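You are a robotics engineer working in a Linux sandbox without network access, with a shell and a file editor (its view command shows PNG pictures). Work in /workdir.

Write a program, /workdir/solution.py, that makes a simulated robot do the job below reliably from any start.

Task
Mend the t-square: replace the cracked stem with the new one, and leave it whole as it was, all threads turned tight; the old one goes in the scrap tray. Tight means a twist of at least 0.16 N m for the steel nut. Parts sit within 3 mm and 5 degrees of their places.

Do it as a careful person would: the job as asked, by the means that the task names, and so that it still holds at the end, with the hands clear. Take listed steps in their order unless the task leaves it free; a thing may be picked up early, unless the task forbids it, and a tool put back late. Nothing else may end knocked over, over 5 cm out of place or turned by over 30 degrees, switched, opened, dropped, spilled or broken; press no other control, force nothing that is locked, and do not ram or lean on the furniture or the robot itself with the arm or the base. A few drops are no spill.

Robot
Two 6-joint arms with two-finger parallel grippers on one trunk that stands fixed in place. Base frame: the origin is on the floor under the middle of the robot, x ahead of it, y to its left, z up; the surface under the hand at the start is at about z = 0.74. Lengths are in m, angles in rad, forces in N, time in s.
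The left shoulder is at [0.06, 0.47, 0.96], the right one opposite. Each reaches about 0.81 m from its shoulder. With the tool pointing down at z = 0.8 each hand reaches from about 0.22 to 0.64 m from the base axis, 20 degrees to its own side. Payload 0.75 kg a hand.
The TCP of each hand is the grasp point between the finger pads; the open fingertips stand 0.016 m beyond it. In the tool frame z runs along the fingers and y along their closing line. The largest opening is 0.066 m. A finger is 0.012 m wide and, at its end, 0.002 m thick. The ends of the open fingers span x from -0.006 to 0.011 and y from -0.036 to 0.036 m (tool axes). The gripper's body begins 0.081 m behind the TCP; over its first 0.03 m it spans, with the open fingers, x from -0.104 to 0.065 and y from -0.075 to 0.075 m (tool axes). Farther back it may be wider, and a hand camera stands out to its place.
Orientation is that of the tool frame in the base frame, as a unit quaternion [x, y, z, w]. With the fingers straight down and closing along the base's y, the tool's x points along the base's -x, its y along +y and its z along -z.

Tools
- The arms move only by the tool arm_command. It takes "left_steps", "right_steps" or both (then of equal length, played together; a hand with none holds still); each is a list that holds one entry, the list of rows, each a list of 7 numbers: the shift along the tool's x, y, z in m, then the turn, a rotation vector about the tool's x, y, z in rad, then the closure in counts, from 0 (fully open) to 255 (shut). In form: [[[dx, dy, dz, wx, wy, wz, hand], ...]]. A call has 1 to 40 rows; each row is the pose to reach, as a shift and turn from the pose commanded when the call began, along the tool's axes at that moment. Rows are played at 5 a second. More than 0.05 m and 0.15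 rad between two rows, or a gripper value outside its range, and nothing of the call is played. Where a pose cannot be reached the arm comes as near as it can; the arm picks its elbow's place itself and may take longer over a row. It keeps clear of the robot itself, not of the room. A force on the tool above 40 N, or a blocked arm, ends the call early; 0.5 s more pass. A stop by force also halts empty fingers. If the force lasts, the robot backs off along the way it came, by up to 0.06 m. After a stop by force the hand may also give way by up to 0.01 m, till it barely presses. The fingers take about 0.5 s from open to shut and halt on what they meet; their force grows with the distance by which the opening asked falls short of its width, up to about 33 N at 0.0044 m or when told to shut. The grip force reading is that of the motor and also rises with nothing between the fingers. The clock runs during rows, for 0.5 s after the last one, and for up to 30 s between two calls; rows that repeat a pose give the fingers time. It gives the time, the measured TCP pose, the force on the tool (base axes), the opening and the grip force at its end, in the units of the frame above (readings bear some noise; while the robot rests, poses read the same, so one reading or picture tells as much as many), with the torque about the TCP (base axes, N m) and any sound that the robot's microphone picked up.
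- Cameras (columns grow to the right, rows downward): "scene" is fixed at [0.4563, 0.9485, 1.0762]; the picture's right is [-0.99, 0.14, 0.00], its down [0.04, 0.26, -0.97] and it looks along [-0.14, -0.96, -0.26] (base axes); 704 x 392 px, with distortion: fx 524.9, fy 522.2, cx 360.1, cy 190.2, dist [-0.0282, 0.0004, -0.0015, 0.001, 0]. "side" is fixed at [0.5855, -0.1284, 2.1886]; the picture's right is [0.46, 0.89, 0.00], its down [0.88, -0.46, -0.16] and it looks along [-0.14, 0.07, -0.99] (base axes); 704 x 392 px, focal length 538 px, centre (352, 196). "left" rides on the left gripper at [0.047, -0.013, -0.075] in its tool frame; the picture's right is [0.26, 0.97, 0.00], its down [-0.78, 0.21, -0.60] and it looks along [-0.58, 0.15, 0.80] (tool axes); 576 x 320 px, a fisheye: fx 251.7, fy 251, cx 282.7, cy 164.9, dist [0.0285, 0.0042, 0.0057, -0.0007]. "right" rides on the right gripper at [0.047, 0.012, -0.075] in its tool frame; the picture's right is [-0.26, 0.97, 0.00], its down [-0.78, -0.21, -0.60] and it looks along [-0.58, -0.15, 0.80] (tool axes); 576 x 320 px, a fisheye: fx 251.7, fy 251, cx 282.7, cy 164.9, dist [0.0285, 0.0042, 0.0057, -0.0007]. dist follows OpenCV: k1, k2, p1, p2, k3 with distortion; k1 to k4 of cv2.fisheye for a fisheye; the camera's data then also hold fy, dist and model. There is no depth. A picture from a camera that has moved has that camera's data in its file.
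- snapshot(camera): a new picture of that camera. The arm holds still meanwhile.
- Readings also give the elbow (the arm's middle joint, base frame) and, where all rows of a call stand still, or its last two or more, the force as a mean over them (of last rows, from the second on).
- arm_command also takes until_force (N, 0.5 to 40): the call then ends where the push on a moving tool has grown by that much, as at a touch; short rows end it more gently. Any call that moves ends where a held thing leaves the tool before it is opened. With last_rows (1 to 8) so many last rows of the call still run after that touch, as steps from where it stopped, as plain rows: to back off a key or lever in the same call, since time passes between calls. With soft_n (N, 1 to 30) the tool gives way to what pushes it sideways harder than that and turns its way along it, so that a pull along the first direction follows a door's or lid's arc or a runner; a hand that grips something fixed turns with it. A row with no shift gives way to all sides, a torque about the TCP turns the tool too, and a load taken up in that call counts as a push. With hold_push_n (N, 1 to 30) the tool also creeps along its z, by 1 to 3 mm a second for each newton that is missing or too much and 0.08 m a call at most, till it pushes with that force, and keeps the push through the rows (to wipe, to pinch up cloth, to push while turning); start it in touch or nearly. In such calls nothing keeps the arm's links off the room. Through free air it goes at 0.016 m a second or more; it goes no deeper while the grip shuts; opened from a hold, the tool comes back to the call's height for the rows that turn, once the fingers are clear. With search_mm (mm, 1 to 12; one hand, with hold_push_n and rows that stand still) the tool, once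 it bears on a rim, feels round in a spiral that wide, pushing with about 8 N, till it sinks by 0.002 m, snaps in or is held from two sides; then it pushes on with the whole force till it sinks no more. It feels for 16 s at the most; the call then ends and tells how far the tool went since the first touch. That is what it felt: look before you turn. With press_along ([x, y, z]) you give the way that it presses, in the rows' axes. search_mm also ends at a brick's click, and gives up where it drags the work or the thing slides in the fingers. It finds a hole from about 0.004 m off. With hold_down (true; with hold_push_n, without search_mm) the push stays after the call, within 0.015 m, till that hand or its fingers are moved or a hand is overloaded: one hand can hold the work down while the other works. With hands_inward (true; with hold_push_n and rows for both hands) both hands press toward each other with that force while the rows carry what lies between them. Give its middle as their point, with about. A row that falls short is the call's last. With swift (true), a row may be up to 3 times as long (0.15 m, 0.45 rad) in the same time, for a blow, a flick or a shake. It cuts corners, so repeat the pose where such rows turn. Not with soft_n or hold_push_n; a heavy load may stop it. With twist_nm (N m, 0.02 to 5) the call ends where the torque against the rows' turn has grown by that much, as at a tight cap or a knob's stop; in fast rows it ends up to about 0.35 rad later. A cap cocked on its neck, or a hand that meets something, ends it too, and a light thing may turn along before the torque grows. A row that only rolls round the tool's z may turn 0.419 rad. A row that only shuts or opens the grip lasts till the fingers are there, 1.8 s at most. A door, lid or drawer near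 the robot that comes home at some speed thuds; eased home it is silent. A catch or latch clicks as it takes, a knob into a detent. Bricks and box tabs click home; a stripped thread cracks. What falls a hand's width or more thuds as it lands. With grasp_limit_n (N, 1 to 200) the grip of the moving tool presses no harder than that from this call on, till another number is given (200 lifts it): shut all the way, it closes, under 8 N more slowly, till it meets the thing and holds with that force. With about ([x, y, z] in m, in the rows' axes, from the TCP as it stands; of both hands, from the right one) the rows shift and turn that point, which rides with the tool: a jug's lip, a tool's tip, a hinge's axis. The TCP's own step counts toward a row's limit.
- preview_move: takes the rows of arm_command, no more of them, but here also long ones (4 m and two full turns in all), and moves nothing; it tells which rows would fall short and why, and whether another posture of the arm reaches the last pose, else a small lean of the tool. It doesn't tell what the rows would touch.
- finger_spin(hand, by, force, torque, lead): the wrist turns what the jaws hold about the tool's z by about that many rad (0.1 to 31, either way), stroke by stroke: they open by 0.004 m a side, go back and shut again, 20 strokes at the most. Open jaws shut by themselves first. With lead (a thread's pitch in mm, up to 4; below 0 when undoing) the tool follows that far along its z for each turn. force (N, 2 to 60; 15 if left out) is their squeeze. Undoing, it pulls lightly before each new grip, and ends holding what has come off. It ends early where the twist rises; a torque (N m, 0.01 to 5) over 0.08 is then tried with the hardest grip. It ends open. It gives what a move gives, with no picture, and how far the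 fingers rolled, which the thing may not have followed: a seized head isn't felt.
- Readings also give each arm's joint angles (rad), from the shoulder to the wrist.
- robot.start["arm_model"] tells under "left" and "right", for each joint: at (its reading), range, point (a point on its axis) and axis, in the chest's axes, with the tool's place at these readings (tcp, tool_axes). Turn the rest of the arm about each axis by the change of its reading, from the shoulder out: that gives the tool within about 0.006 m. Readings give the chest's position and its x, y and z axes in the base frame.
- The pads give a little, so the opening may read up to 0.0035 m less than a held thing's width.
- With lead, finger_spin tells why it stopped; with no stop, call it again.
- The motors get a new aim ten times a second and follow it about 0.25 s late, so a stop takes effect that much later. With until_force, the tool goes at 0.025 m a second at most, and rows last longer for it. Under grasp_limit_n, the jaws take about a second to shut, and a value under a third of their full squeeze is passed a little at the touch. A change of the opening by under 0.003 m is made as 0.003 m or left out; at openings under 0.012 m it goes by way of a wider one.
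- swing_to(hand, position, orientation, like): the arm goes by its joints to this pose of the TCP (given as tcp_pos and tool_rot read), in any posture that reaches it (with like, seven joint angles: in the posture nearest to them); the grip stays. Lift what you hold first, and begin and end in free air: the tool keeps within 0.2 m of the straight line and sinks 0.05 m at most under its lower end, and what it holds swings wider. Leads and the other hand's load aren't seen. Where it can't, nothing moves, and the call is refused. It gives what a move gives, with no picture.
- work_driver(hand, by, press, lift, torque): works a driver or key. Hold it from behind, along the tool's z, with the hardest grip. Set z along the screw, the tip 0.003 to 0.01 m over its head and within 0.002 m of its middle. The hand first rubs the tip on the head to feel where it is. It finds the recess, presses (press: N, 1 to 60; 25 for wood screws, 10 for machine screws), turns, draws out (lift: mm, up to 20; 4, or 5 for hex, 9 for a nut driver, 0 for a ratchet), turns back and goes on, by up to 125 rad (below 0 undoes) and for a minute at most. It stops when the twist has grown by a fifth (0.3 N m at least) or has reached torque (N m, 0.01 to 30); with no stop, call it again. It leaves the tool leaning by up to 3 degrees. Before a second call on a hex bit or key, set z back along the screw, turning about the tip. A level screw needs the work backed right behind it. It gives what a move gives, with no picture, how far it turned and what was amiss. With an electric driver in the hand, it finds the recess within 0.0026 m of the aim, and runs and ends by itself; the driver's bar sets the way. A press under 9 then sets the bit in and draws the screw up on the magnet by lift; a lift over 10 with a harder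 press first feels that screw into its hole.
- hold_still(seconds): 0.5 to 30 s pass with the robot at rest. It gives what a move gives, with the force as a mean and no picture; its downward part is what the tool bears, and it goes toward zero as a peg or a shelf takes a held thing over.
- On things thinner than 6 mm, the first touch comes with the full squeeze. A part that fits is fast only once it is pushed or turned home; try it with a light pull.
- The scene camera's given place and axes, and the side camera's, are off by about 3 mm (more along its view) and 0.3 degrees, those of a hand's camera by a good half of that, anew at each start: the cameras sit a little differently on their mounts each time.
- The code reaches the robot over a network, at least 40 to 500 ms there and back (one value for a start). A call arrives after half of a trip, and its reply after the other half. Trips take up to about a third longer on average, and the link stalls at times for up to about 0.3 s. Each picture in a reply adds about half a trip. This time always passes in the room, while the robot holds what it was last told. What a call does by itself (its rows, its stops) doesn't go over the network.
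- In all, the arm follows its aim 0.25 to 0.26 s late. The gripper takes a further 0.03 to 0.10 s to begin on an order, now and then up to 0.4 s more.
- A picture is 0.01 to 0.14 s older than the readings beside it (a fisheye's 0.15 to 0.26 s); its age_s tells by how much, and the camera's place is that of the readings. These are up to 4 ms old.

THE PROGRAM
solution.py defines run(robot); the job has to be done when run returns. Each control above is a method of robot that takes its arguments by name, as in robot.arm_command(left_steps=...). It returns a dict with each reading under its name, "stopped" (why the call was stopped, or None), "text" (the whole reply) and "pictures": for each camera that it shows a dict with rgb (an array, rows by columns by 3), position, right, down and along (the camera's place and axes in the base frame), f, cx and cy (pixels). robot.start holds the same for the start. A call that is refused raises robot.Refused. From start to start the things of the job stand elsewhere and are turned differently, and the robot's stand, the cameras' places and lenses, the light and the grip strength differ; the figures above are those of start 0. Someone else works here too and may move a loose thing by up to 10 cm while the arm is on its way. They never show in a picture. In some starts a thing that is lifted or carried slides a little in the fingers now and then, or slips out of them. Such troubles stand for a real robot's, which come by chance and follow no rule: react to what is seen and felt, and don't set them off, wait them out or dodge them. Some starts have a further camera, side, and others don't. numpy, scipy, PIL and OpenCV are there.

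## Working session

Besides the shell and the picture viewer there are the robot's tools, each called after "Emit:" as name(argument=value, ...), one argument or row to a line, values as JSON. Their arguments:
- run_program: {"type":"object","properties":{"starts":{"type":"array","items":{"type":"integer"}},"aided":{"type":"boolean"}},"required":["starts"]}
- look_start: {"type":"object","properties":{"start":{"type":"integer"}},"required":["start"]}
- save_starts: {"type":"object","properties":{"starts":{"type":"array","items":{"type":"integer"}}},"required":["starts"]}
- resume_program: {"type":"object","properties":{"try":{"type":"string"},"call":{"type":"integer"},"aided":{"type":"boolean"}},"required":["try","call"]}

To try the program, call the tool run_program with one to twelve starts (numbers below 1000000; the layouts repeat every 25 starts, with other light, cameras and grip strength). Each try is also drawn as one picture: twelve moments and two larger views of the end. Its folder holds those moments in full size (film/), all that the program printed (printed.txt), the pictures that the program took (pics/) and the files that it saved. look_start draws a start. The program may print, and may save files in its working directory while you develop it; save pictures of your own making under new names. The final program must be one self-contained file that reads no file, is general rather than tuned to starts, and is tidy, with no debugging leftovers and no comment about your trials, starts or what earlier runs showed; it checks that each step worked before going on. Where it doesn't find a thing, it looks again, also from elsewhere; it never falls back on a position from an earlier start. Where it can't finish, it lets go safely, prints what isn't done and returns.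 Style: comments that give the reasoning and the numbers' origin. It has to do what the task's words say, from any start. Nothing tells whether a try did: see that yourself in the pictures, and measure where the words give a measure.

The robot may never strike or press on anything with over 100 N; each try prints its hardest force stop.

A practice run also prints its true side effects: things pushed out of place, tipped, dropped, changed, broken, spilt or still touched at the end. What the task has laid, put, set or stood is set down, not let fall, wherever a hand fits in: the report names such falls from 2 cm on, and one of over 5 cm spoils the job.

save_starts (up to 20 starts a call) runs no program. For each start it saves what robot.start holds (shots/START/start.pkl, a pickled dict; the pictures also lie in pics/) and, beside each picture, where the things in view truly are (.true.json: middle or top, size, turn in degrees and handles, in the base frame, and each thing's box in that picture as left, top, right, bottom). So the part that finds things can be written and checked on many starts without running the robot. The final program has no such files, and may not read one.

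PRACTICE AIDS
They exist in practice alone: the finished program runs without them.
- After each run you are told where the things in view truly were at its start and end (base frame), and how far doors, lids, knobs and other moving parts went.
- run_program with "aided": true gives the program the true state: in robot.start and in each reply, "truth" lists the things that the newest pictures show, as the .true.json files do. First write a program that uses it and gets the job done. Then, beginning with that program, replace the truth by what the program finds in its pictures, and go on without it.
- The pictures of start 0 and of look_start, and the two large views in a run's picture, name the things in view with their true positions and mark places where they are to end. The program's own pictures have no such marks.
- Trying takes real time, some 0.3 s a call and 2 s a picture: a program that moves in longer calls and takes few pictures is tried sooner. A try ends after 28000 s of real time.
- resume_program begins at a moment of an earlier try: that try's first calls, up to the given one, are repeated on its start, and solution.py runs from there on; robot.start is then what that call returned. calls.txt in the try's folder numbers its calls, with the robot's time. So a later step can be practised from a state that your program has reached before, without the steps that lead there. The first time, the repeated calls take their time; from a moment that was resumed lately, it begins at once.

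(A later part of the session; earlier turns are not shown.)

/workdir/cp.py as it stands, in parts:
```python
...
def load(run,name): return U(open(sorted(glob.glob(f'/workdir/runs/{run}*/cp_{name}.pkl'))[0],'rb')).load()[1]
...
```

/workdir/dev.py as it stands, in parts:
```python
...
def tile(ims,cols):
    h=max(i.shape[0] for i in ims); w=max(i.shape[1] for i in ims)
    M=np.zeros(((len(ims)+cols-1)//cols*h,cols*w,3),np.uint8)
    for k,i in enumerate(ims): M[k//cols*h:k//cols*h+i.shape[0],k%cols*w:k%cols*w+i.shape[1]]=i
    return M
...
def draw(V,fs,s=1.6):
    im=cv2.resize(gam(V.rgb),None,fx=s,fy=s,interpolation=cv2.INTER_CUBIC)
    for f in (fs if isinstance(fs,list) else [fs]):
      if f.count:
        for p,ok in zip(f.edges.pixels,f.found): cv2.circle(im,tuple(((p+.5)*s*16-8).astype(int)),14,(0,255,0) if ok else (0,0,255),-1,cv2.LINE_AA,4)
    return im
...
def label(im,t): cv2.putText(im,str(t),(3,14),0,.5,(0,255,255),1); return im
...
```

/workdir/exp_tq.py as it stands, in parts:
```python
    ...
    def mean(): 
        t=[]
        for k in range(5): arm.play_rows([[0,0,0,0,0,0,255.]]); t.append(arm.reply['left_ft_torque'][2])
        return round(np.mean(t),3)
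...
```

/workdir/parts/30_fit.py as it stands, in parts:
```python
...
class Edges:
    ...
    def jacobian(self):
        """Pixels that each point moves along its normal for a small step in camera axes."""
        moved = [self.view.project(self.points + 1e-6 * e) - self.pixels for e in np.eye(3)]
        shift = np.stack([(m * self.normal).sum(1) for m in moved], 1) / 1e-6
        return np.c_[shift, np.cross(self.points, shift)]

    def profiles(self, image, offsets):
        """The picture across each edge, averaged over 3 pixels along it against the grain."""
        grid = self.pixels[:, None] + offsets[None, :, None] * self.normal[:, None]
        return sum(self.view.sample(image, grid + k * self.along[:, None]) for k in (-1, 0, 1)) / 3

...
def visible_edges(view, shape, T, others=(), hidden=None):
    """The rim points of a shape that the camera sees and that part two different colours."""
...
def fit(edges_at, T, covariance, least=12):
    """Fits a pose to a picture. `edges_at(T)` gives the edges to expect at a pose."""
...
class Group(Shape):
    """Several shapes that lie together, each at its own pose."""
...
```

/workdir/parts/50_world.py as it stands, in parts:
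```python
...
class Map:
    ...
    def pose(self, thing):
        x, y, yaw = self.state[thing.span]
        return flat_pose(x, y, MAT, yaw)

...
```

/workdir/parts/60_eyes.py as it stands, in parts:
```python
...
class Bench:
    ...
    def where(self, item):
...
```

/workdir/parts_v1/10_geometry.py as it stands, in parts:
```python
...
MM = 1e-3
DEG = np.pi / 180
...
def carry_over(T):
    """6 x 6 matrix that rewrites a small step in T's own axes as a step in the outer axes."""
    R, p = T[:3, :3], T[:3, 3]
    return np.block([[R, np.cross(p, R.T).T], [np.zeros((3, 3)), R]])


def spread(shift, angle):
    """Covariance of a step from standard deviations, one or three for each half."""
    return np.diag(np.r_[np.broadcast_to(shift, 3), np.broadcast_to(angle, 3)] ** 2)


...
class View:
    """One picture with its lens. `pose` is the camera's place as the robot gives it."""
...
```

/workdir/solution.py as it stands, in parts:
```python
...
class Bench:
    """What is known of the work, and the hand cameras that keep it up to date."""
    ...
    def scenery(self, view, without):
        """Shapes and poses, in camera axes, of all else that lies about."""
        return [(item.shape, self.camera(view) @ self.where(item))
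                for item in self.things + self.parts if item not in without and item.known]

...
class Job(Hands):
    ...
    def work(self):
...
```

```bash
cd /workdir && ls runs/022_start66 && grep -v -E "\] (spot|look) " runs/022_start66/notes.txt | sed -n '/checkpoint s4/,$p' | cut -c1-220 | head -120
```

```text
calls.txt
cp_s0.pkl
cp_s1.pkl
cp_s2.pkl
cp_s3.pkl
cp_s4.pkl
film
film.png
keep.pkl
log.pkl
notes.txt
pics
printed.txt
solution.py
[183] checkpoint s4
[188] see new stem 0.74 0.73 0.25 260 [-1.79 -0.27  0.02] [-0.03 -0.01  0.  ]
[190] see new stem 0.65 0.63 0.32 194 [ 0.23  0.04 -0.04] [ 0.04 -0.38 -0.05]
[195] at new stem t=330.8 tcp [252.4  -0.2  12.7] tilt [-19.3   0. ] j6 -0.03 w 0.0591 F [-1.8, -0.4, 0.2] Mz -0.05 g 0.0  
[198] see new stem 0.71 0.71 0.29 214 [ 1.59 -0.4   2.37] [-1.14  0.45  0.14]
[200] see new stem 0.57 0.57 0.43 171 [-1.66 -0.1   0.63] [-0.52  0.12  0.01]
[202] see new stem 0.76 0.73 0.21 213 [-4.32  0.21  2.53] [-0.8  -0.04 -0.08]
[204] see new stem 0.70 0.67 0.28 211 [-0.48  0.03  1.  ] [0.43 0.55 0.17]
[206] see new stem 0.69 0.67 0.29 210 [-0.89  0.03 -0.32] [ 0.02 -0.3  -0.06]
[215] see new stem 0.76 0.75 0.22 213 [-0.12  0.02 -0.18] [0.02 0.42 0.17]
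[217] see new stem 0.72 0.72 0.28 207 [0.61 0.01 0.01] [0.08 0.03 0.  ]
[217]    over studs [ 0.48  2.2  12.07] [ 0.19 -0.03 -0.22] [-4.6, 4.9, -0.4]
[222] see new stem 0.74 0.74 0.26 212 [-0.23 -0.02  0.12] [0.17 0.11 0.01]
[222]    over studs [-1.03 -0.92  4.42] [0.02 0.59 0.13] [-0.5, 0.3, 0.7]
[224] see new stem 0.76 0.76 0.24 212 [-0.1   0.09  3.64] [ 0.09  4.39 -0.13]
[224]    over studs [-1.18 -0.61  2.36] [0.11 5.06 0.09] [-3.5, 4.2, 4.0]
[226] see new stem 0.75 0.75 0.24 210 [0.15 0.06 0.12] [ 0.1   0.22 -0.07]
[226]    over studs [ 0.93 -0.72  1.75] [0.33 5.03 0.37] [-2.7, 1.5, 4.7]
[228] see new stem 0.79 0.79 0.20 217 [ 0.51  0.01 -0.09] [ 0.07 -0.03 -0.  ]
[228]    over studs [ 1.49 -0.74  8.74] [ 0.35  5.09 -0.21] [-0.1, -0.6, -3.4]
[231] see new stem 0.76 0.76 0.24 211 [ 0.04 -0.02 -0.05] [ 0.04 -0.02  0.01]
[231]    over studs [-0.46 -0.9   3.29] [-0.03  0.28  0.19] [2.7, -3.5, -1.4]
[233] see new stem 0.77 0.77 0.22 207 [-0.05 -0.03  2.07] [0.15 2.47 0.  ]
[233]    over studs [-0.68 -0.4   1.32] [0.31 2.73 0.27] [-0.2, 0.4, 3.8]
[235] see new stem 0.76 0.75 0.24 196 [ 0.12 -0.01  1.49] [ 0.25  1.95 -0.  ]
[235]    over studs [-0.52 -1.45  0.78] [0.28 4.86 0.12] [-3.0, 2.7, -0.4]
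[237] see new stem 0.78 0.77 0.21 200 [ 0.15  0.01 -0.12] [ 0.22 -0.03 -0.  ]
[237]    over studs [0.13 0.11 9.44] [ 0.79  4.6  -0.18] [0.2, 0.3, -3.2]
[241] see new stem 0.73 0.73 0.27 189 [ 0.07 -0.03 -0.02] [-0.05 -0.01  0.02]
[241]    over studs [-0.12 -0.58  4.43] [-0.33 -0.15  0.24] [2.8, -2.6, -2.8]
[243] see new stem 0.76 0.76 0.23 196 [0.1  0.08 0.82] [ 0.13  1.   -0.04]
[243]    over studs [-0.6  -0.34  0.26] [-0.11  1.01 -0.5 ] [-1.5, 1.7, 3.5]
[245] see new stem 0.76 0.76 0.24 192 [-0.04  0.    0.55] [-0.21  0.78 -0.  ]
[245]    over studs [0.38 0.81 0.06] [-0.12  1.57  0.28] [1.0, 0.5, 2.1]
[247] see new stem 0.77 0.76 0.22 190 [-0.   -0.06  0.3 ] [0.03 0.24 0.03]
[247]    over studs [0.8  0.09 8.61] [-0.28  1.73  0.14] [0.2, -0.3, -3.3]
[251] see new stem 0.72 0.72 0.27 182 [-0.27 -0.01  0.03] [0.03 0.04 0.  ]
[251]    over studs [-1.39 -0.45  4.08] [ 0.17  0.4  -0.01] [3.7, -2.5, -2.6]
[253] see new stem 0.76 0.75 0.24 181 [-0.15  0.05  0.73] [-0.09  0.96 -0.04]
[253]    over studs [-0.47  0.12  0.2 ] [ 0.23  0.87 -0.12] [-1.4, 1.2, 3.6]
[255] see new stem 0.74 0.74 0.26 175 [0.49 0.07 0.69] [-0.13  0.94 -0.04]
[255]    over studs [ 0.32  0.22 -0.22] [-0.02  1.91  0.08] [-4.3, 2.6, 2.0]
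[257] see new stem 0.75 0.75 0.25 176 [ 0.09 -0.05  0.1 ] [-0.01  0.09  0.03]
[257]    over studs [1.77 1.52 9.53] [ 0.4   1.61 -0.18] [0.1, -1.5, -4.0]
[261] see new stem 0.75 0.75 0.24 177 [ 0.26 -0.01 -0.  ] [ 0.07 -0.02 -0.  ]
[261]    over studs [-0.47 -0.4   4.79] [-0.07  0.07 -0.14] [0.7, -1.4, -2.7]
[263] see new stem 0.73 0.73 0.26 171 [0.19 0.03 0.73] [-0.06  0.97 -0.01]
[263]    over studs [-0.76  0.66 -0.13] [-0.11  0.8  -0.5 ] [-2.6, 1.9, 3.0]
[265] see new stem 0.71 0.71 0.28 161 [ 0.02 -0.05  1.03] [-0.05  1.15  0.03]
[265]    over studs [-0.34  0.    0.26] [-0.32  2.08 -0.42] [-2.4, 3.2, 4.2]
[267] see new stem 0.71 0.70 0.28 160 [-0.44 -0.03  0.08] [-0.    0.06  0.02]
[267]    over studs [ 2.46  0.86 10.7 ] [-0.31  1.59 -0.1 ] [2.1, -1.7, -3.5]
[271] see new stem 0.72 0.72 0.27 162 [-0.15  0.07 -0.11] [ 0.04 -0.08 -0.04]
[271]    over studs [-1.24 -0.59  3.73] [-0.2   0.25  0.04] [3.0, -2.7, -2.4]
[273] see new stem 0.71 0.71 0.29 160 [-0.01  0.01  0.05] [-0.19  0.17 -0.01]
[273]    over studs [-0.92 -0.59 -0.2 ] [-0.19 -0.01 -0.12] [-1.4, 1.9, 3.0]
[275] see new stem 0.74 0.73 0.26 154 [ 0.   -0.05  1.54] [-0.07  1.83  0.04]
[275]    over studs [ 0.09 -0.26  0.02] [-0.08  1.62  0.06] [-1.4, 0.6, 3.3]
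[277] see new stem 0.70 0.70 0.30 149 [ 0.25 -0.   -0.16] [-0.16 -0.08 -0.01]
[277]    over studs [ 0.73 -0.51  8.89] [-0.25  1.25 -0.22] [1.2, -0.6, -3.8]
[280] see new stem 0.77 0.77 0.23 147 [ 0.09 -0.01  0.17] [-0.08  0.11  0.02]
[280]    over studs [-0.54 -0.52  4.86] [-0.1   0.36  0.14] [4.6, -3.4, -2.0]
[282] see new stem 0.92 0.92 0.08 72 [0.05 0.1  0.76] [-0.08  1.25  0.05]
[282]    over studs [-1.57  0.13  0.  ] [-0.13  1.37  0.24] [0.2, 0.0, 3.7]
[284] see new stem 0.88 0.88 0.12 23 [ 0.28  0.2  -0.13] [ 0.    1.34 -0.06]
[284]    over studs [-0.52  0.62 -1.79] [-0.03  2.5  -0.07] [-1.3, 1.3, 1.8]
[286] see new stem 0.00 0.00 0.00 0 [0. 0. 0.] [ 0.  0. -0.]
[286]    over studs [ 0.3  0.7 -1.8] [-0.05  2.25 -0.17] [-0.8, 1.7, 2.0]
[288] see new stem 0.00 0.00 0.00 0 [0. 0. 0.] [ 0.  0. -0.]
[288]    over studs [1.56 1.26 7.78] [-0.06  1.95 -0.08] [0.7, -1.3, -2.9]
[292] see new stem 0.00 0.00 0.00 0 [0. 0. 0.] [-0. -0. -0.]
[292]    over studs [-0.59 -0.07  4.24] [ 0.02  0.38 -0.07] [4.0, -2.7, -3.2]
[294] see new stem 0.00 0.00 0.00 0 [0. 0. 0.] [-0.  0. -0.]
[294]    over studs [-1.92 -1.74 -1.68] [-0.27  0.55  0.08] [-2.4, 1.9, 2.1]
[296] see new stem 0.00 0.00 0.00 0 [0. 0. 0.] [ 0.  0. -0.]
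[296]    over studs [-0.73 -0.29 -2.62] [0.03 0.09 0.07] [-1.9, 2.5, 2.6]
[297] lowering t=488.4 tcp [46.4  0.4 60. ] tilt [26.8 -0. ] j6 -1.35 w 0.0429 F [-3.2, 2.1, 4.5] Mz -0.04 g 32.6  
[298] lowering t=489.7 tcp [47.   1.2 60. ] tilt [26.9  0.4] j6 -1.35 w 0.0429 F [0.6, 0.7, 7.6] Mz -0.23 g 33.2  
[299] lowering t=491.1 tcp [47.2  1.2 60. ] tilt [26.9  0.4] j6 -1.35 w 0.0429 F [1.0, 0.2, 8.3] Mz -0.15 g 33.6  
[300] lowering t=492.4 tcp [47.3  1.2 60. ] tilt [26.9  0.4] j6 -1.35 w 0.0429 F [0.9, 0.5, 8.2] Mz -0.21 g 32.4  
[301] lowering t=493.7 tcp [47.5  1.4 59.9] tilt [27.   0.5] j6 -1.35 w 0.0429 F [1.2, 0.3, 9.5] Mz -0.2 g 33.1  
[302] lowering t=495.0 tcp [47.7  1.3 60. ] tilt [27.1  0.5] j6 -1.35 w 0.0429 F [2.2, -1.7, 7.2] Mz -0.14 g 33.2  
[303] see new stem 0.00 0.00 0.00 0 [0. 0. 0.] [-0.  0. -0.]
[303]    over studs [ 3.3  1.2 -6. ] [ 0.3  -0.67  0.49] [2.2, -1.7, 7.2]
[306] see new stem 0.81 0.80 0.18 232 [ 0.38  0.47 22.79] [1.04 4.72 0.59]
[306] confirm new stem [ 0.38  0.47 22.79]
[306] SETBACK the new stem is not down on its seat
[309] see new stem 0.72 0.71 0.27 223 [ 0.2  -0.37  0.24] [-0.02  0.1   0.05]
[311] see new stem 0.75 0.75 0.24 234 [ 0.69 -0.2   0.17] [-0.07  0.07 -0.  ]
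[313] at new stem t=507.8 tcp [49.5 -0.9 12.9] tilt [ 8.  -0.5] j6 -0.81 w 0.0587 F [-1.2, 2.0, 0.5] Mz -0.01 g 0.2  
[316] see new stem 0.78 0.78 0.22 222 [ 0.43 -0.23  0.58] [-0.04 -0.01  0.36]
[318] see new stem 0.76 0.76 0.24 218 [ 0.28 -0.04  0.12] [-0.12  0.05  0.02]
[318]    over studs [-1.14  1.51 11.17] [-0.14  0.49  0.37] [4.7, -6.2, -2.2]
[321] see new stem 0.77 0.77 0.23 220 [-0.03 -0.01  0.03] [0.   0.02 0.  ]
[321]    over studs [-0.74 -0.25  4.47] [-0.15  0.03  0.2 ] [0.6, -0.2, 0.4]
[323] see new stem 0.81 0.81 0.19 225 [0.54 0.13 3.04] [ 0.32  3.54 -0.14]
[323]    over studs [-0.96 -2.15  0.65] [-0.2   3.74 -0.35] [-4.1, 3.1, 2.8]
[325] see new stem 0.78 0.78 0.22 214 [-0.    0.04  0.97] [ 0.08  1.29 -0.03]
[325]    over studs [ 1.29 -1.66  0.49] [0.49 4.84 0.2 ] [-2.9, 3.6, 1.8]
[327] see new stem 0.79 0.79 0.21 216 [ 0.19  0.05 -0.12] [ 0.06 -0.06 -0.02]
[327]    over studs [ 1.32 -1.4  10.05] [ 0.43  4.68 -0.01] [-0.6, 0.4, -3.4]
[331] see new stem 0.72 0.72 0.28 197 [ 0.05 -0.07  0.05] [-0.03  0.06  0.03]
[331]    over studs [-0.08 -0.45  3.78] [-0.09 -0.51  0.21] [4.0, -4.2, -1.8]
[333] see new stem 0.74 0.73 0.26 199 [0.01 0.04 0.66] [ 0.02  0.79 -0.04]
[333]    over studs [0.21 0.31 0.17] [ 0.08  0.4  -0.28] [-2.1, 2.2, 3.3]
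[335] see new stem 0.76 0.76 0.24 203 [0.14 0.02 0.81] [-0.02  1.05 -0.01]
[335]    over studs [1.17 0.86 0.16] [0.22 1.35 0.05] [-1.5, 0.2, 2.2]
[337] see new stem 0.77 0.76 0.22 204 [0.73 0.02 0.06] [-0.03  0.08 -0.01]
[337]    over studs [2.34 0.95 9.23] [ 0.18  1.26 -0.1 ] [1.7, -1.3, -3.8]
[341] see new stem 0.77 0.77 0.23 205 [-0.15 -0.02 -0.01] [-0.04  0.01  0.01]
[341]    over studs [-1.1  -1.14  3.88] [-0.21  0.55 -0.18] [1.6, -2.5, -3.0]
[343] see new stem 0.77 0.76 0.23 198 [0.11 0.01 0.97] [ 0.03  1.15 -0.02]
[343]    over studs [-1.14 -1.06  0.28] [-0.04  1.48  0.23] [-2.1, 2.6, 3.1]
[345] see new stem 0.77 0.76 0.22 196 [0.13 0.01 0.64] [-0.04  0.78 -0.01]
[345]    over studs [ 1.4 -0.2  0.3] [0.18 1.71 0.11] [-2.1, 1.6, 3.5]
[347] see new stem 0.77 0.76 0.22 195 [0.61 0.   0.02] [-0.01  0.04  0.  ]
[347]    over studs [ 1.43 -0.05 10.54] [ 0.1   1.65 -0.1 ] [0.0, -0.5, -3.7]
[353] see new stem 0.76 0.75 0.23 189 [-0.11 -0.02 -0.06] [-0.08 -0.02  0.01]
[353]    over studs [-0.82  1.04  5.34] [ 0.34 -0.32  0.05] [3.7, -3.2, -2.0]
[355] see new stem 0.74 0.74 0.26 179 [-0.09 -0.01  2.05] [-0.03  2.5  -0.02]
```

View /workdir/runs/022_start66/film.png

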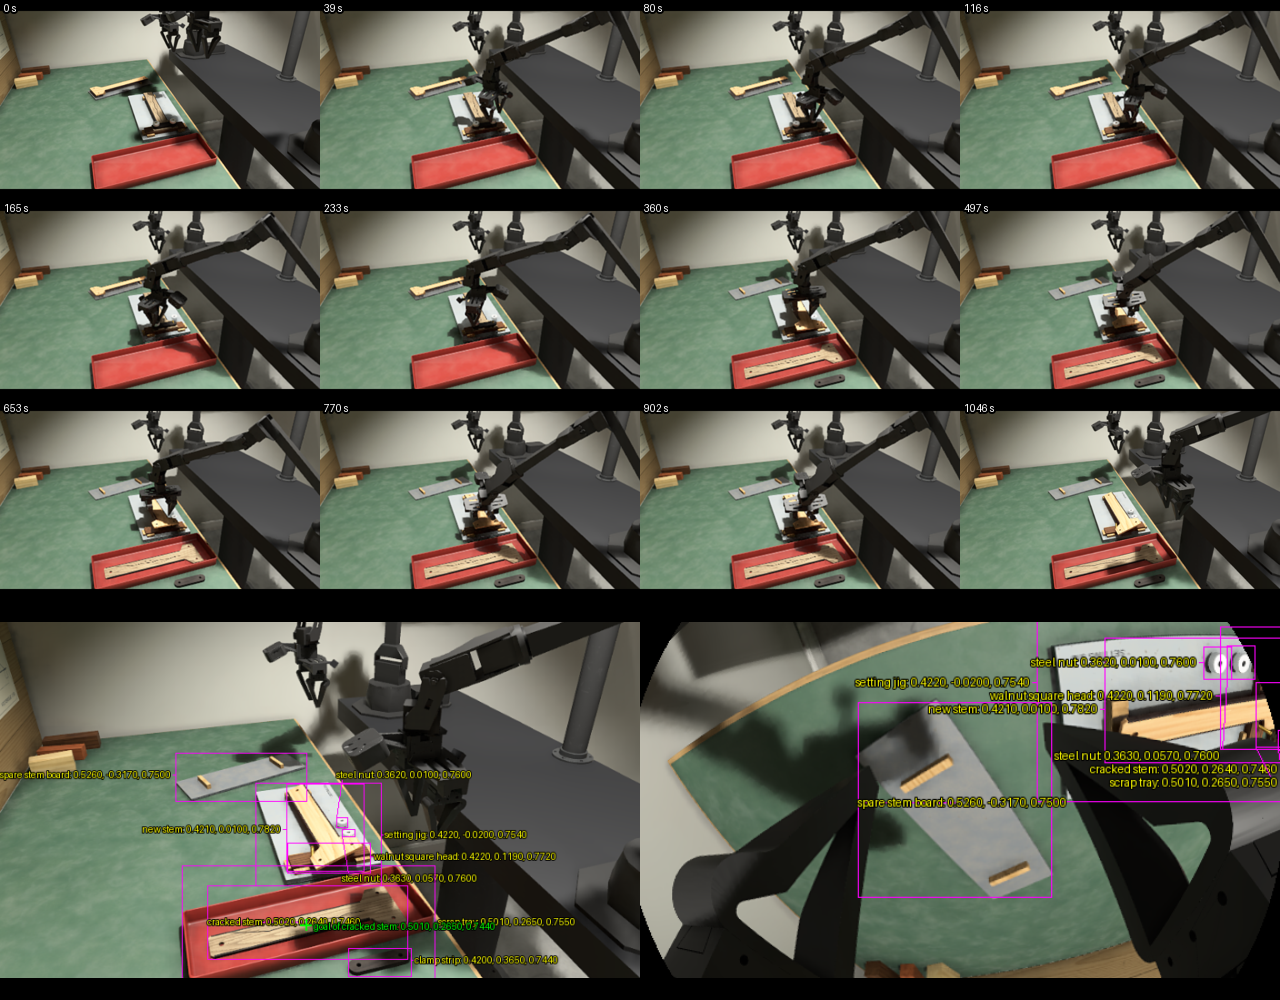

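```bash
cd /workdir && cat show.py dev.py | head -70; python3 show.py runs/022_start66 2 222 243 245 255
```

```text
from dev import *
K=keeps(sys.argv[1]); s=float(sys.argv[2]); ns=[int(x) for x in sys.argv[3:]]
ns=[min(K,key=lambda k:abs(k-n)) for n in ns]
cv2.imwrite('v/a.png',tile([label(shown(K[n],s),n) for n in ns],3 if s<=1 else 2))
import glob,pickle,json,sys,time
def load_parts(upto='99'):
    g=globals()
    for f in sorted(glob.glob('/workdir/parts/*.py')):
        if f.split('/')[-1][:2]<=upto: exec(compile(open(f).read(),f,'exec'),g)
load_parts()
np.set_printoptions(precision=2,suppress=True,linewidth=200)
def tool_of(r,side): return pose(r[side+'_tcp_pos'],Rotation.from_quat(r[side+'_tool_rot']).as_matrix())
def gam(rgb,g=0.6): return np.ascontiguousarray((255*(np.asarray(rgb)[...,::-1]/255.)**g).astype(np.uint8))
def tile(ims,cols):
    h=max(i.shape[0] for i in ims); w=max(i.shape[1] for i in ims)
    M=np.zeros(((len(ims)+cols-1)//cols*h,cols*w,3),np.uint8)
    for k,i in enumerate(ims): M[k//cols*h:k//cols*h+i.shape[0],k%cols*w:k%cols*w+i.shape[1]]=i
    return M
def start_truth(s):
    th={}
    for f in glob.glob(f'/workdir/shots/{s}/pics/*.true.json'):
        for t in json.load(open(f))['things']:
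            if 'centre' in t: th[t['name']]=t
    return th
def rectify(V,T,z,x0,x1,y0,y1,s=5,g=0.5,grid=10):
    X,Y=np.meshgrid(np.arange(x0,x1,1/s),np.arange(y1,y0,-1/s))
    P=np.stack([X,Y,np.full_like(X,z)],-1)*MM
    im=gam(V.sample(V.rgb,V.project(apply(T,P))),g)
    for x in range(int(np.ceil(x0/grid))*grid,x1,grid):
        for y in range(int(np.ceil(y0/grid))*grid,y1,grid):
            cv2.circle(im,(int((x-x0)*s),int((y1-y)*s)),1,(255,255,0),-1)
        if x%20==0: cv2.putText(im,str(x),(int((x-x0)*s)-8,12),0,.4,(255,0,255))
    for y in range(int(np.ceil(y0/grid))*grid,y1,grid):
        if y%20==0: cv2.putText(im,str(y),(0,int((y1-y)*s)+4),0,.4,(255,0,255))
    return im
def draw(V,fs,s=1.6):
    im=cv2.resize(gam(V.rgb),None,fx=s,fy=s,interpolation=cv2.INTER_CUBIC)
    for f in (fs if isinstance(fs,list) else [fs]):
      if f.count:
        for p,ok in zip(f.edges.pixels,f.found): cv2.circle(im,tuple(((p+.5)*s*16-8).astype(int)),14,(0,255,0) if ok else (0,0,255),-1,cv2.LINE_AA,4)
    return im
def keeps(d):
    out={}
    for n,name,rgb,att,mount,opening,T,*e in pickle.load(open(sorted(glob.glob(f'/workdir/runs/{d}*/keep.pkl'))[0],'rb')):
        if n not in out:
            V=View.__new__(View); V.__dict__.update(att); V.rgb=rgb.astype(np.float32); V.log=np.log(cv2.GaussianBlur(V.rgb,(0,0),0.6)+6); V.fits=[]; out[n]=V
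        V=out[n]; V.mount,V.opening,V.T,V.name=mount,opening,T,name; V.fits.append((name,T,e[0] if e else None))
    return out
def label(im,t): cv2.putText(im,str(t),(3,14),0,.5,(0,255,255),1); return im
def shown(V,s=1.0,g=.7):
    im=cv2.resize(gam(V.rgb,g),None,fx=s,fy=s,interpolation=cv2.INTER_CUBIC)
    for k,(name,T,e) in enumerate(V.fits):
        if e is not None:
            for p,ok in zip(*e): cv2.circle(im,tuple(((p+.5)*s*16-8).astype(int)),12,[(0,255,0),(255,255,0),(255,128,0)][k%3] if ok else (0,0,255),-1,cv2.LINE_AA,4)
    return im
def note(*a): pass
def keep(*a): passTraceback (most recent call last):
  File "/workdir/show.py", line 2, in <module>
    K=keeps(sys.argv[1]); s=float(sys.argv[2]); ns=[int(x) for x in sys.argv[3:]]
  File "/workdir/dev.py", line 40, in keeps
    for n,name,rgb,att,mount,opening,T,*e in pickle.load(open(sorted(glob.glob(f'/workdir/runs/{d}*/keep.pkl'))[0],'rb')):
                                                              ~~~~~~~~~~~~~~~~~~~~~~~~~~~~~~~~~~~~~~~~~~~~~~~~~^^^
IndexError: list index out of range
```

```bash
cd /workdir && python3 show.py 022_start66 1.6 222 243 245 255
```

```text
(no output)
```

View /workdir/v/a.png

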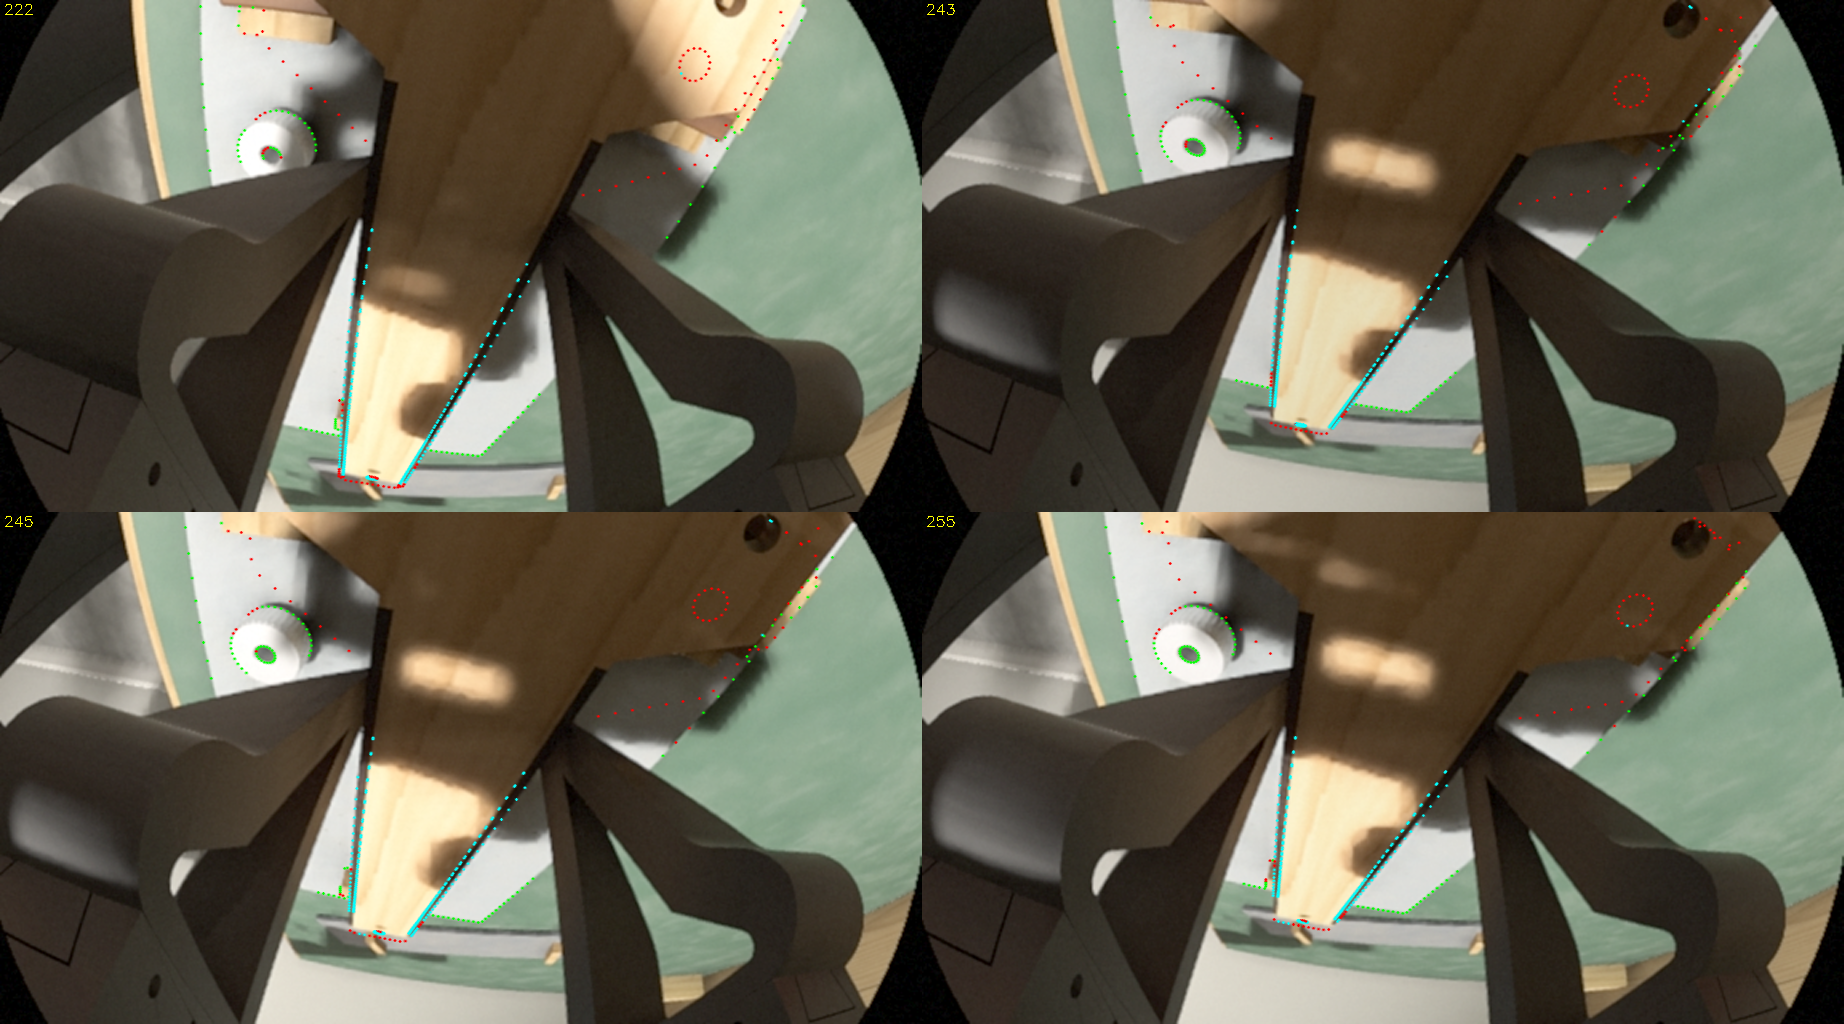

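```bash
cd /workdir && python3 show.py 022_start66 1.0 188 190 198 200 202 204 206 215 306; grep -E "spare" runs/022_start66/notes.txt | cut -c1-200
```

```text
[12] spot spare stem board [ 0.64 -0.28] -156 0.77 388
[12] spot spare stem board [ 0.39 -0.38] 20 0.45 213
[12] spot spare stem board [ 0.34 -0.4 ] 20 0.45 219
[12] spot spare stem board [ 0.59 -0.3 ] -160 0.41 206
[14] spot spare stem board [ 0.63 -0.28] -156 0.63 317
[14] spot spare stem board [ 0.39 -0.38] 24 0.44 213
[14] spot spare stem board [ 0.35 -0.4 ] 24 0.46 256
[14] spot spare stem board [ 0.68 -0.27] -160 0.51 258
[188] look spare stem board 0.62 274/444  [ 9.42  2.71 -2.07] [ 0.7  -0.14  0.77] off [-1.28 -1.49  1.65  2.59 -1.98  2.67]
[190] look spare stem board 0.51 46/88  [0.05 0.53 0.79] [-0.01  0.12 -0.04] off [-1.4  -1.83  2.09  2.95 -2.2   2.22]
```

View /workdir/v/a.png

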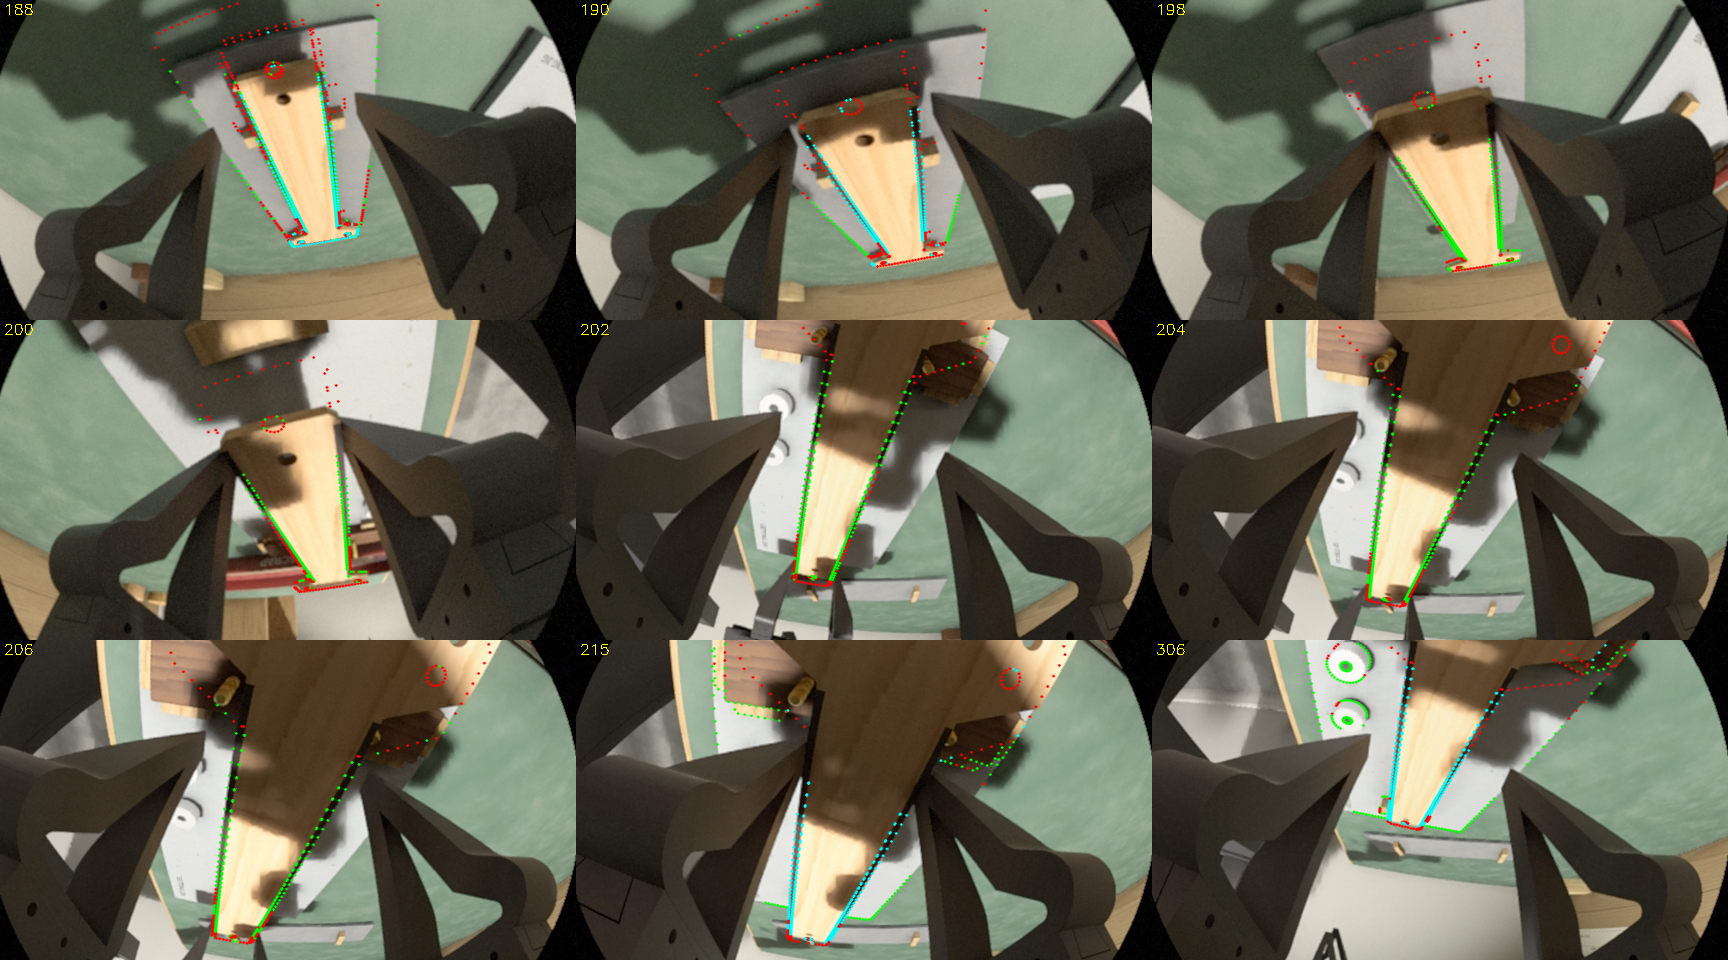

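```bash
cd /workdir && ls runs/022_start66/pics | head -8; ls runs/022_start66/pics | wc -l; cat runs/022_start66/pics/$(ls runs/022_start66/pics | grep json | sed -n 5p); head -5 runs/022_start66/calls.txt | cut -c1-200; python3 show.py 022_start66 1.3 12 14
```

```text
000_left.json
000_left.png
000_right.json
000_right.png
000_scene.json
000_scene.png
000_side.json
000_side.png
450
{"position": [0.3392, 0.0841, 1.0531], "right": [0.1495, 0.9888, 0.0017], "down": [0.7948, -0.1212, 0.5946], "along": [0.5882, -0.0875, -0.804], "f": 251.7, "cx": 282.7, "cy": 164.9, "fy": 251.0, "dist": [0.0285, 0.0042, 0.0057, -0.0007], "model": "fisheye", "age_s": 0.188}1 1.7 s arm_command
2 3.2 s arm_command
3 5.5 s arm_command
4 5.7 s snapshot
5 9.1 s arm_command
```

Emit:
save_starts(
  starts=[51,56,66],
)

```text
shots/51: start.pkl, pics/000_scene.true.json, pics/000_right.true.json, pics/000_left.true.json, pics/000_side.true.json
shots/56: start.pkl, pics/000_scene.true.json, pics/000_right.true.json, pics/000_left.true.json, pics/000_side.true.json
shots/66: start.pkl, pics/000_scene.true.json, pics/000_right.true.json, pics/000_left.true.json, pics/000_side.true.json
```

View /workdir/v/a.png

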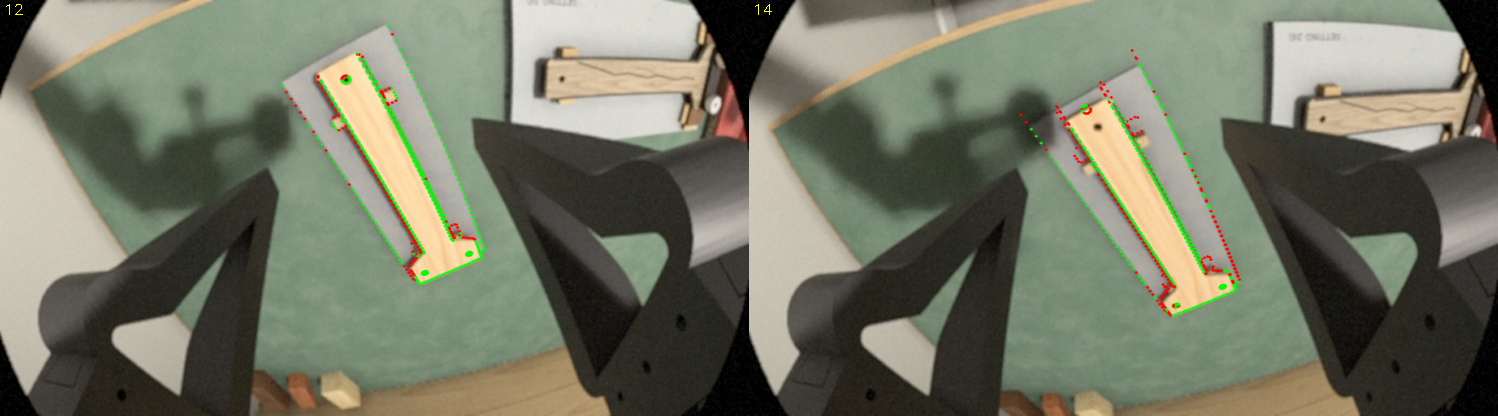

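```bash
cd /workdir && ls runs/022_start66/pics | sed -n 9,14p; cat > replay.py <<'EOF'
"""Replays a run's own solution.py offline on its recorded replies and saves every Bench.match call."""
import sys,glob,pickle,json,os,io,time,numpy as np,cv2
class Refused(Exception): pass
class End(BaseException): pass
class Robot:
    Refused=Refused
    def __init__(s,d):
        s.d=d; st=int(d.split('start')[-1]); s.log=pickle.load(open(d+'/log.pkl','rb')); s.k=0
        f=d+'/start.pkl'
        s.start=pickle.load(open(f if os.path.exists(f) else f'/workdir/shots/{st}/start.pkl','rb'))
        s.pics=sorted(p for p in glob.glob(d+'/pics/*.png') if not os.path.basename(p).startswith('000')); s.p=0; s.worst=0
    def __getattr__(s,name):
        def call(**kw):
            if s.k>=len(s.log): raise End('log ends')
            n,a,k,r=s.log[s.k]; s.k+=1
            if a!=name: raise End(f'diverged at {n}: {name} for {a}')
            r=dict(r)
            if name=='snapshot':
                f=s.pics[s.p]; s.p+=1
                assert kw['camera'] in f,(f,kw,n)
                r['pictures']={kw['camera']:dict(json.load(open(f[:-3]+'json')),rgb=cv2.imread(f)[...,::-1].copy())}; s.file=f
            return r
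        return call
if __name__=='__main__':
  for run in sys.argv[1:]:
    d=os.path.abspath(sorted(glob.glob(f'/workdir/runs/{run}*'))[0])
    os.makedirs('/tmp/rp',exist_ok=True); os.chdir('/tmp/rp')
    if os.path.exists('notes.txt'): os.remove('notes.txt')
    g={'__name__':'sol'}; exec(compile(open(d+'/solution.py').read(),'sol','exec'),g)
    R=Robot(d); M=[]; old=g['Bench'].match
    def members(shape):
        for k,v in g.items():
            if v is shape and k.isupper(): return k
        return shape.members
    oi=g['Group'].__init__
    def gi(self,m): oi(self,m); self.members=[(members(s),T) for s,T in m]
    g['Group'].__init__=gi
    def match(self,view,shape,T,cov,without):
        f=old(self,view,shape,T,cov,without)
        M.append(dict(n=R.k,file=R.file,name=without[0].name,by=sys._getframe(1).f_code.co_name+'<'+sys._getframe(2).f_code.co_name,shape=members(shape),T=T,cov=cov,others=[(members(s),P) for s,P in self.scenery(view,without)],hidden=np.packbits(view.hidden>0),out=f.T,support=f.support,count=f.count))
        return f
    g['Bench'].match=match; g['checkpoint']=lambda *a:None; g['keep']=lambda *a:None
    g['SPY']=g['Spy'](R); np.set_printoptions(precision=2,suppress=True,linewidth=200); t=time.time()
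    try: g['Job'](g['SPY']).work()
    except End as e: print('END',e)
    print(run,R.k,len(R.log),len(M),'%.0fs'%(time.time()-t))
    pickle.dump(M,open(d+'/matches.pkl','wb'))
EOF
python3 replay.py 022_start51 022_start56 022_start66
```

```text
005_left.json
005_left.png
007_left.json
007_left.png
010_left.json
010_left.png
the t-square is mended
022_start51 487 487 207 25s
setback: the right arm did not get there (stopped in row 6 (right hand): the held thing left the tool; the commanded pose is now the measured one)
the t-square is mended
022_start56 524 524 239 33s
setback: the new stem is not down on its seat
setback: the new stem is not down on its seat
setback: the new stem is not down on its seat
setback: the new stem is not down on its seat
setback: the new stem has slipped in the fingers
setback: the new stem has slipped in the fingers
not done: fit the new stem; fit the clamp strip; screw the first nut tight; screw the second nut tight
022_start66 674 674 547 59s
```

```bash
cd /workdir && cat > mt.py <<'EOF'
from dev import *
import scipy.linalg
def shp(s): return globals()[s] if isinstance(s,str) else Group([(shp(a),T) for a,T in s])
_v={}
def view_of(m):
    f=m['file']
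    if f not in _v:
        _v.clear(); _v[f]=View(dict(json.load(open(f[:-3]+'json')),rgb=cv2.imread(f)[...,::-1]))
    V=_v[f]; V.hidden=np.unpackbits(m['hidden']).reshape(V.height,V.width).astype(np.float32); return V
def matches(*runs):
    for r in runs:
        for d in sorted(glob.glob(f'/workdir/runs/{r}*/matches.pkl')):
            for m in pickle.load(open(d,'rb')): m['run']=d.split('/')[-2]; yield m
def edges_of(m):
    V=view_of(m); S=shp(m['shape']); O=[(shp(s),T) for s,T in m['others']]
    return V,S,(lambda T:visible_edges(V,S,T,O,V.hidden))
def refit(m):
    V,S,e=edges_of(m); return V,fit(e,m['T'],m['cov'])
EOF
cat > t_weak.py <<'EOF'
from mt import *
rows=[]
for m in matches('022'):
    if m['support']<0.5 or m['count']<25: continue
    V,f=refit(m); J=f.edges.jacobian()
    lit=f.edges.profiles(V.rgb,np.array([-2.,2.])).mean(2).max(1)>25
    w=np.where(f.found|lit,1,1/3)
    c=f.edges.points.mean(0); A=carry_over(pose(c)); R=np.linalg.inv(A@spread(1*MM,1*DEG)@A.T)
    I=J.T@(w[:,None]*J); F=J[f.found].T@J[f.found]
    ev,vec=scipy.linalg.eigh(F+0.7*R,I+R)
    rows.append((m['run'],m['n'],m['name'],m['by'],f.support,f.count,ev[0]))
pickle.dump(rows,open('/tmp/weak.pkl','wb'))
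import collections
D=collections.defaultdict(list)
for r in rows: D[(r[0][-2:],r[2])].append(r[-1])
for k in sorted(D): print(k,len(D[k]),np.percentile(D[k],[0,10,50,90]))
EOF
python3 t_weak.py
```

```text
('51', 'clamp strip') 13 [0.54 0.57 0.69 0.8 ]
('51', 'cracked stem') 7 [0.04 0.18 0.4  0.5 ]
('51', 'first nut') 27 [0.54 0.64 0.7  0.7 ]
('51', 'new stem') 16 [0.13 0.19 0.47 0.61]
('51', 'scrap tray') 10 [0.03 0.42 0.65 0.77]
('51', 'second nut') 30 [0.45 0.56 0.7  0.7 ]
('51', 'setting jig') 85 [0.08 0.29 0.57 0.72]
('51', 'spare stem board') 9 [0.02 0.06 0.15 0.52]
('56', 'clamp strip') 14 [0.39 0.44 0.69 0.8 ]
('56', 'cracked stem') 7 [0.05 0.17 0.33 0.42]
('56', 'first nut') 28 [0.38 0.55 0.7  0.7 ]
('56', 'new stem') 24 [0.03 0.12 0.46 0.69]
('56', 'scrap tray') 12 [0.03 0.03 0.61 0.73]
('56', 'second nut') 27 [0.45 0.58 0.7  0.7 ]
('56', 'setting jig') 103 [0.14 0.2  0.4  0.57]
('56', 'spare stem board') 7 [0.03 0.04 0.36 0.53]
('66', 'clamp strip') 5 [0.52 0.56 0.74 0.79]
('66', 'cracked stem') 7 [0.05 0.05 0.28 0.68]
('66', 'first nut') 10 [0.58 0.6  0.7  0.7 ]
('66', 'new stem') 214 [0.   0.   0.03 0.09]
('66', 'scrap tray') 10 [0.29 0.52 0.58 0.64]
('66', 'second nut') 10 [0.61 0.62 0.7  0.7 ]
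('66', 'setting jig') 203 [0.01 0.09 0.37 0.64]
('66', 'spare stem board') 5 [0.03 0.03 0.08 0.26]
```

```bash
cd /workdir && cat > t_weak2.py <<'EOF'
from mt import *
rows=pickle.load(open('/tmp/weak.pkl','rb'))
low={(r[0],r[1],r[2],round(r[4],4)):r for r in rows if r[-1]<0.14 and not (r[0].endswith('66') and r[1]>187)}
ims=[]
for m in matches('022'):
    k=(m['run'],m['n'],m['name'],round(m['support'],4))
    if k in low:
        V,f=refit(m); print(low[k][:4],np.array(low[k][4:])); ims.append(label(draw(V,f,1.0),'%s %d %s'%(k[0][-2:],k[1],k[2])))
print(len(ims)); cv2.imwrite('v/a.png',tile(ims[:12],3)); cv2.imwrite('v/b.png',tile(ims[12:24],3))
EOF
python3 t_weak2.py
```

```text
('022_start51', 4, 'setting jig', 'measure<spot_thing') [  0.54 301.     0.13]
('022_start51', 10, 'scrap tray', 'measure<spot_thing') [ 0.67 96.    0.03]
('022_start51', 12, 'spare stem board', 'measure<spot_thing') [  0.53 179.     0.12]
('022_start51', 12, 'spare stem board', 'measure<spot_thing') [  0.69 177.     0.07]
('022_start51', 14, 'spare stem board', 'measure<spot_thing') [  0.57 226.     0.13]
('022_start51', 14, 'spare stem board', 'measure<spot_thing') [  0.53 229.     0.02]
('022_start51', 16, 'setting jig', 'measure<look') [  0.64 122.     0.12]
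('022_start51', 81, 'setting jig', 'measure<look') [  0.72 170.     0.08]
('022_start51', 181, 'cracked stem', 'see<see_lying') [  0.81 233.     0.04]
('022_start51', 194, 'new stem', 'see<see_held') [  0.63 192.     0.13]
('022_start56', 10, 'scrap tray', 'measure<spot_thing') [ 0.5  71.    0.08]
('022_start56', 10, 'scrap tray', 'measure<spot_thing') [ 0.66 94.    0.03]
('022_start56', 12, 'spare stem board', 'measure<spot_thing') [  0.52 111.     0.05]
('022_start56', 14, 'spare stem board', 'measure<spot_thing') [  0.5  227.     0.03]
('022_start56', 180, 'scrap tray', 'measure<look') [ 0.74 39.    0.03]
('022_start56', 205, 'cracked stem', 'see<see_lying') [  0.85 237.     0.05]
('022_start56', 222, 'new stem', 'spot_part<find') [  0.54 176.     0.07]
('022_start56', 222, 'new stem', 'spot_part<find') [  0.6  119.     0.03]
('022_start56', 224, 'new stem', 'spot_part<find') [  0.51 130.     0.04]
('022_start66', 14, 'spare stem board', 'measure<spot_thing') [  0.51 258.     0.05]
('022_start66', 173, 'cracked stem', 'see<see_held') [  0.87 236.     0.06]
('022_start66', 183, 'cracked stem', 'see<see_lying') [  0.77 220.     0.05]
22
```

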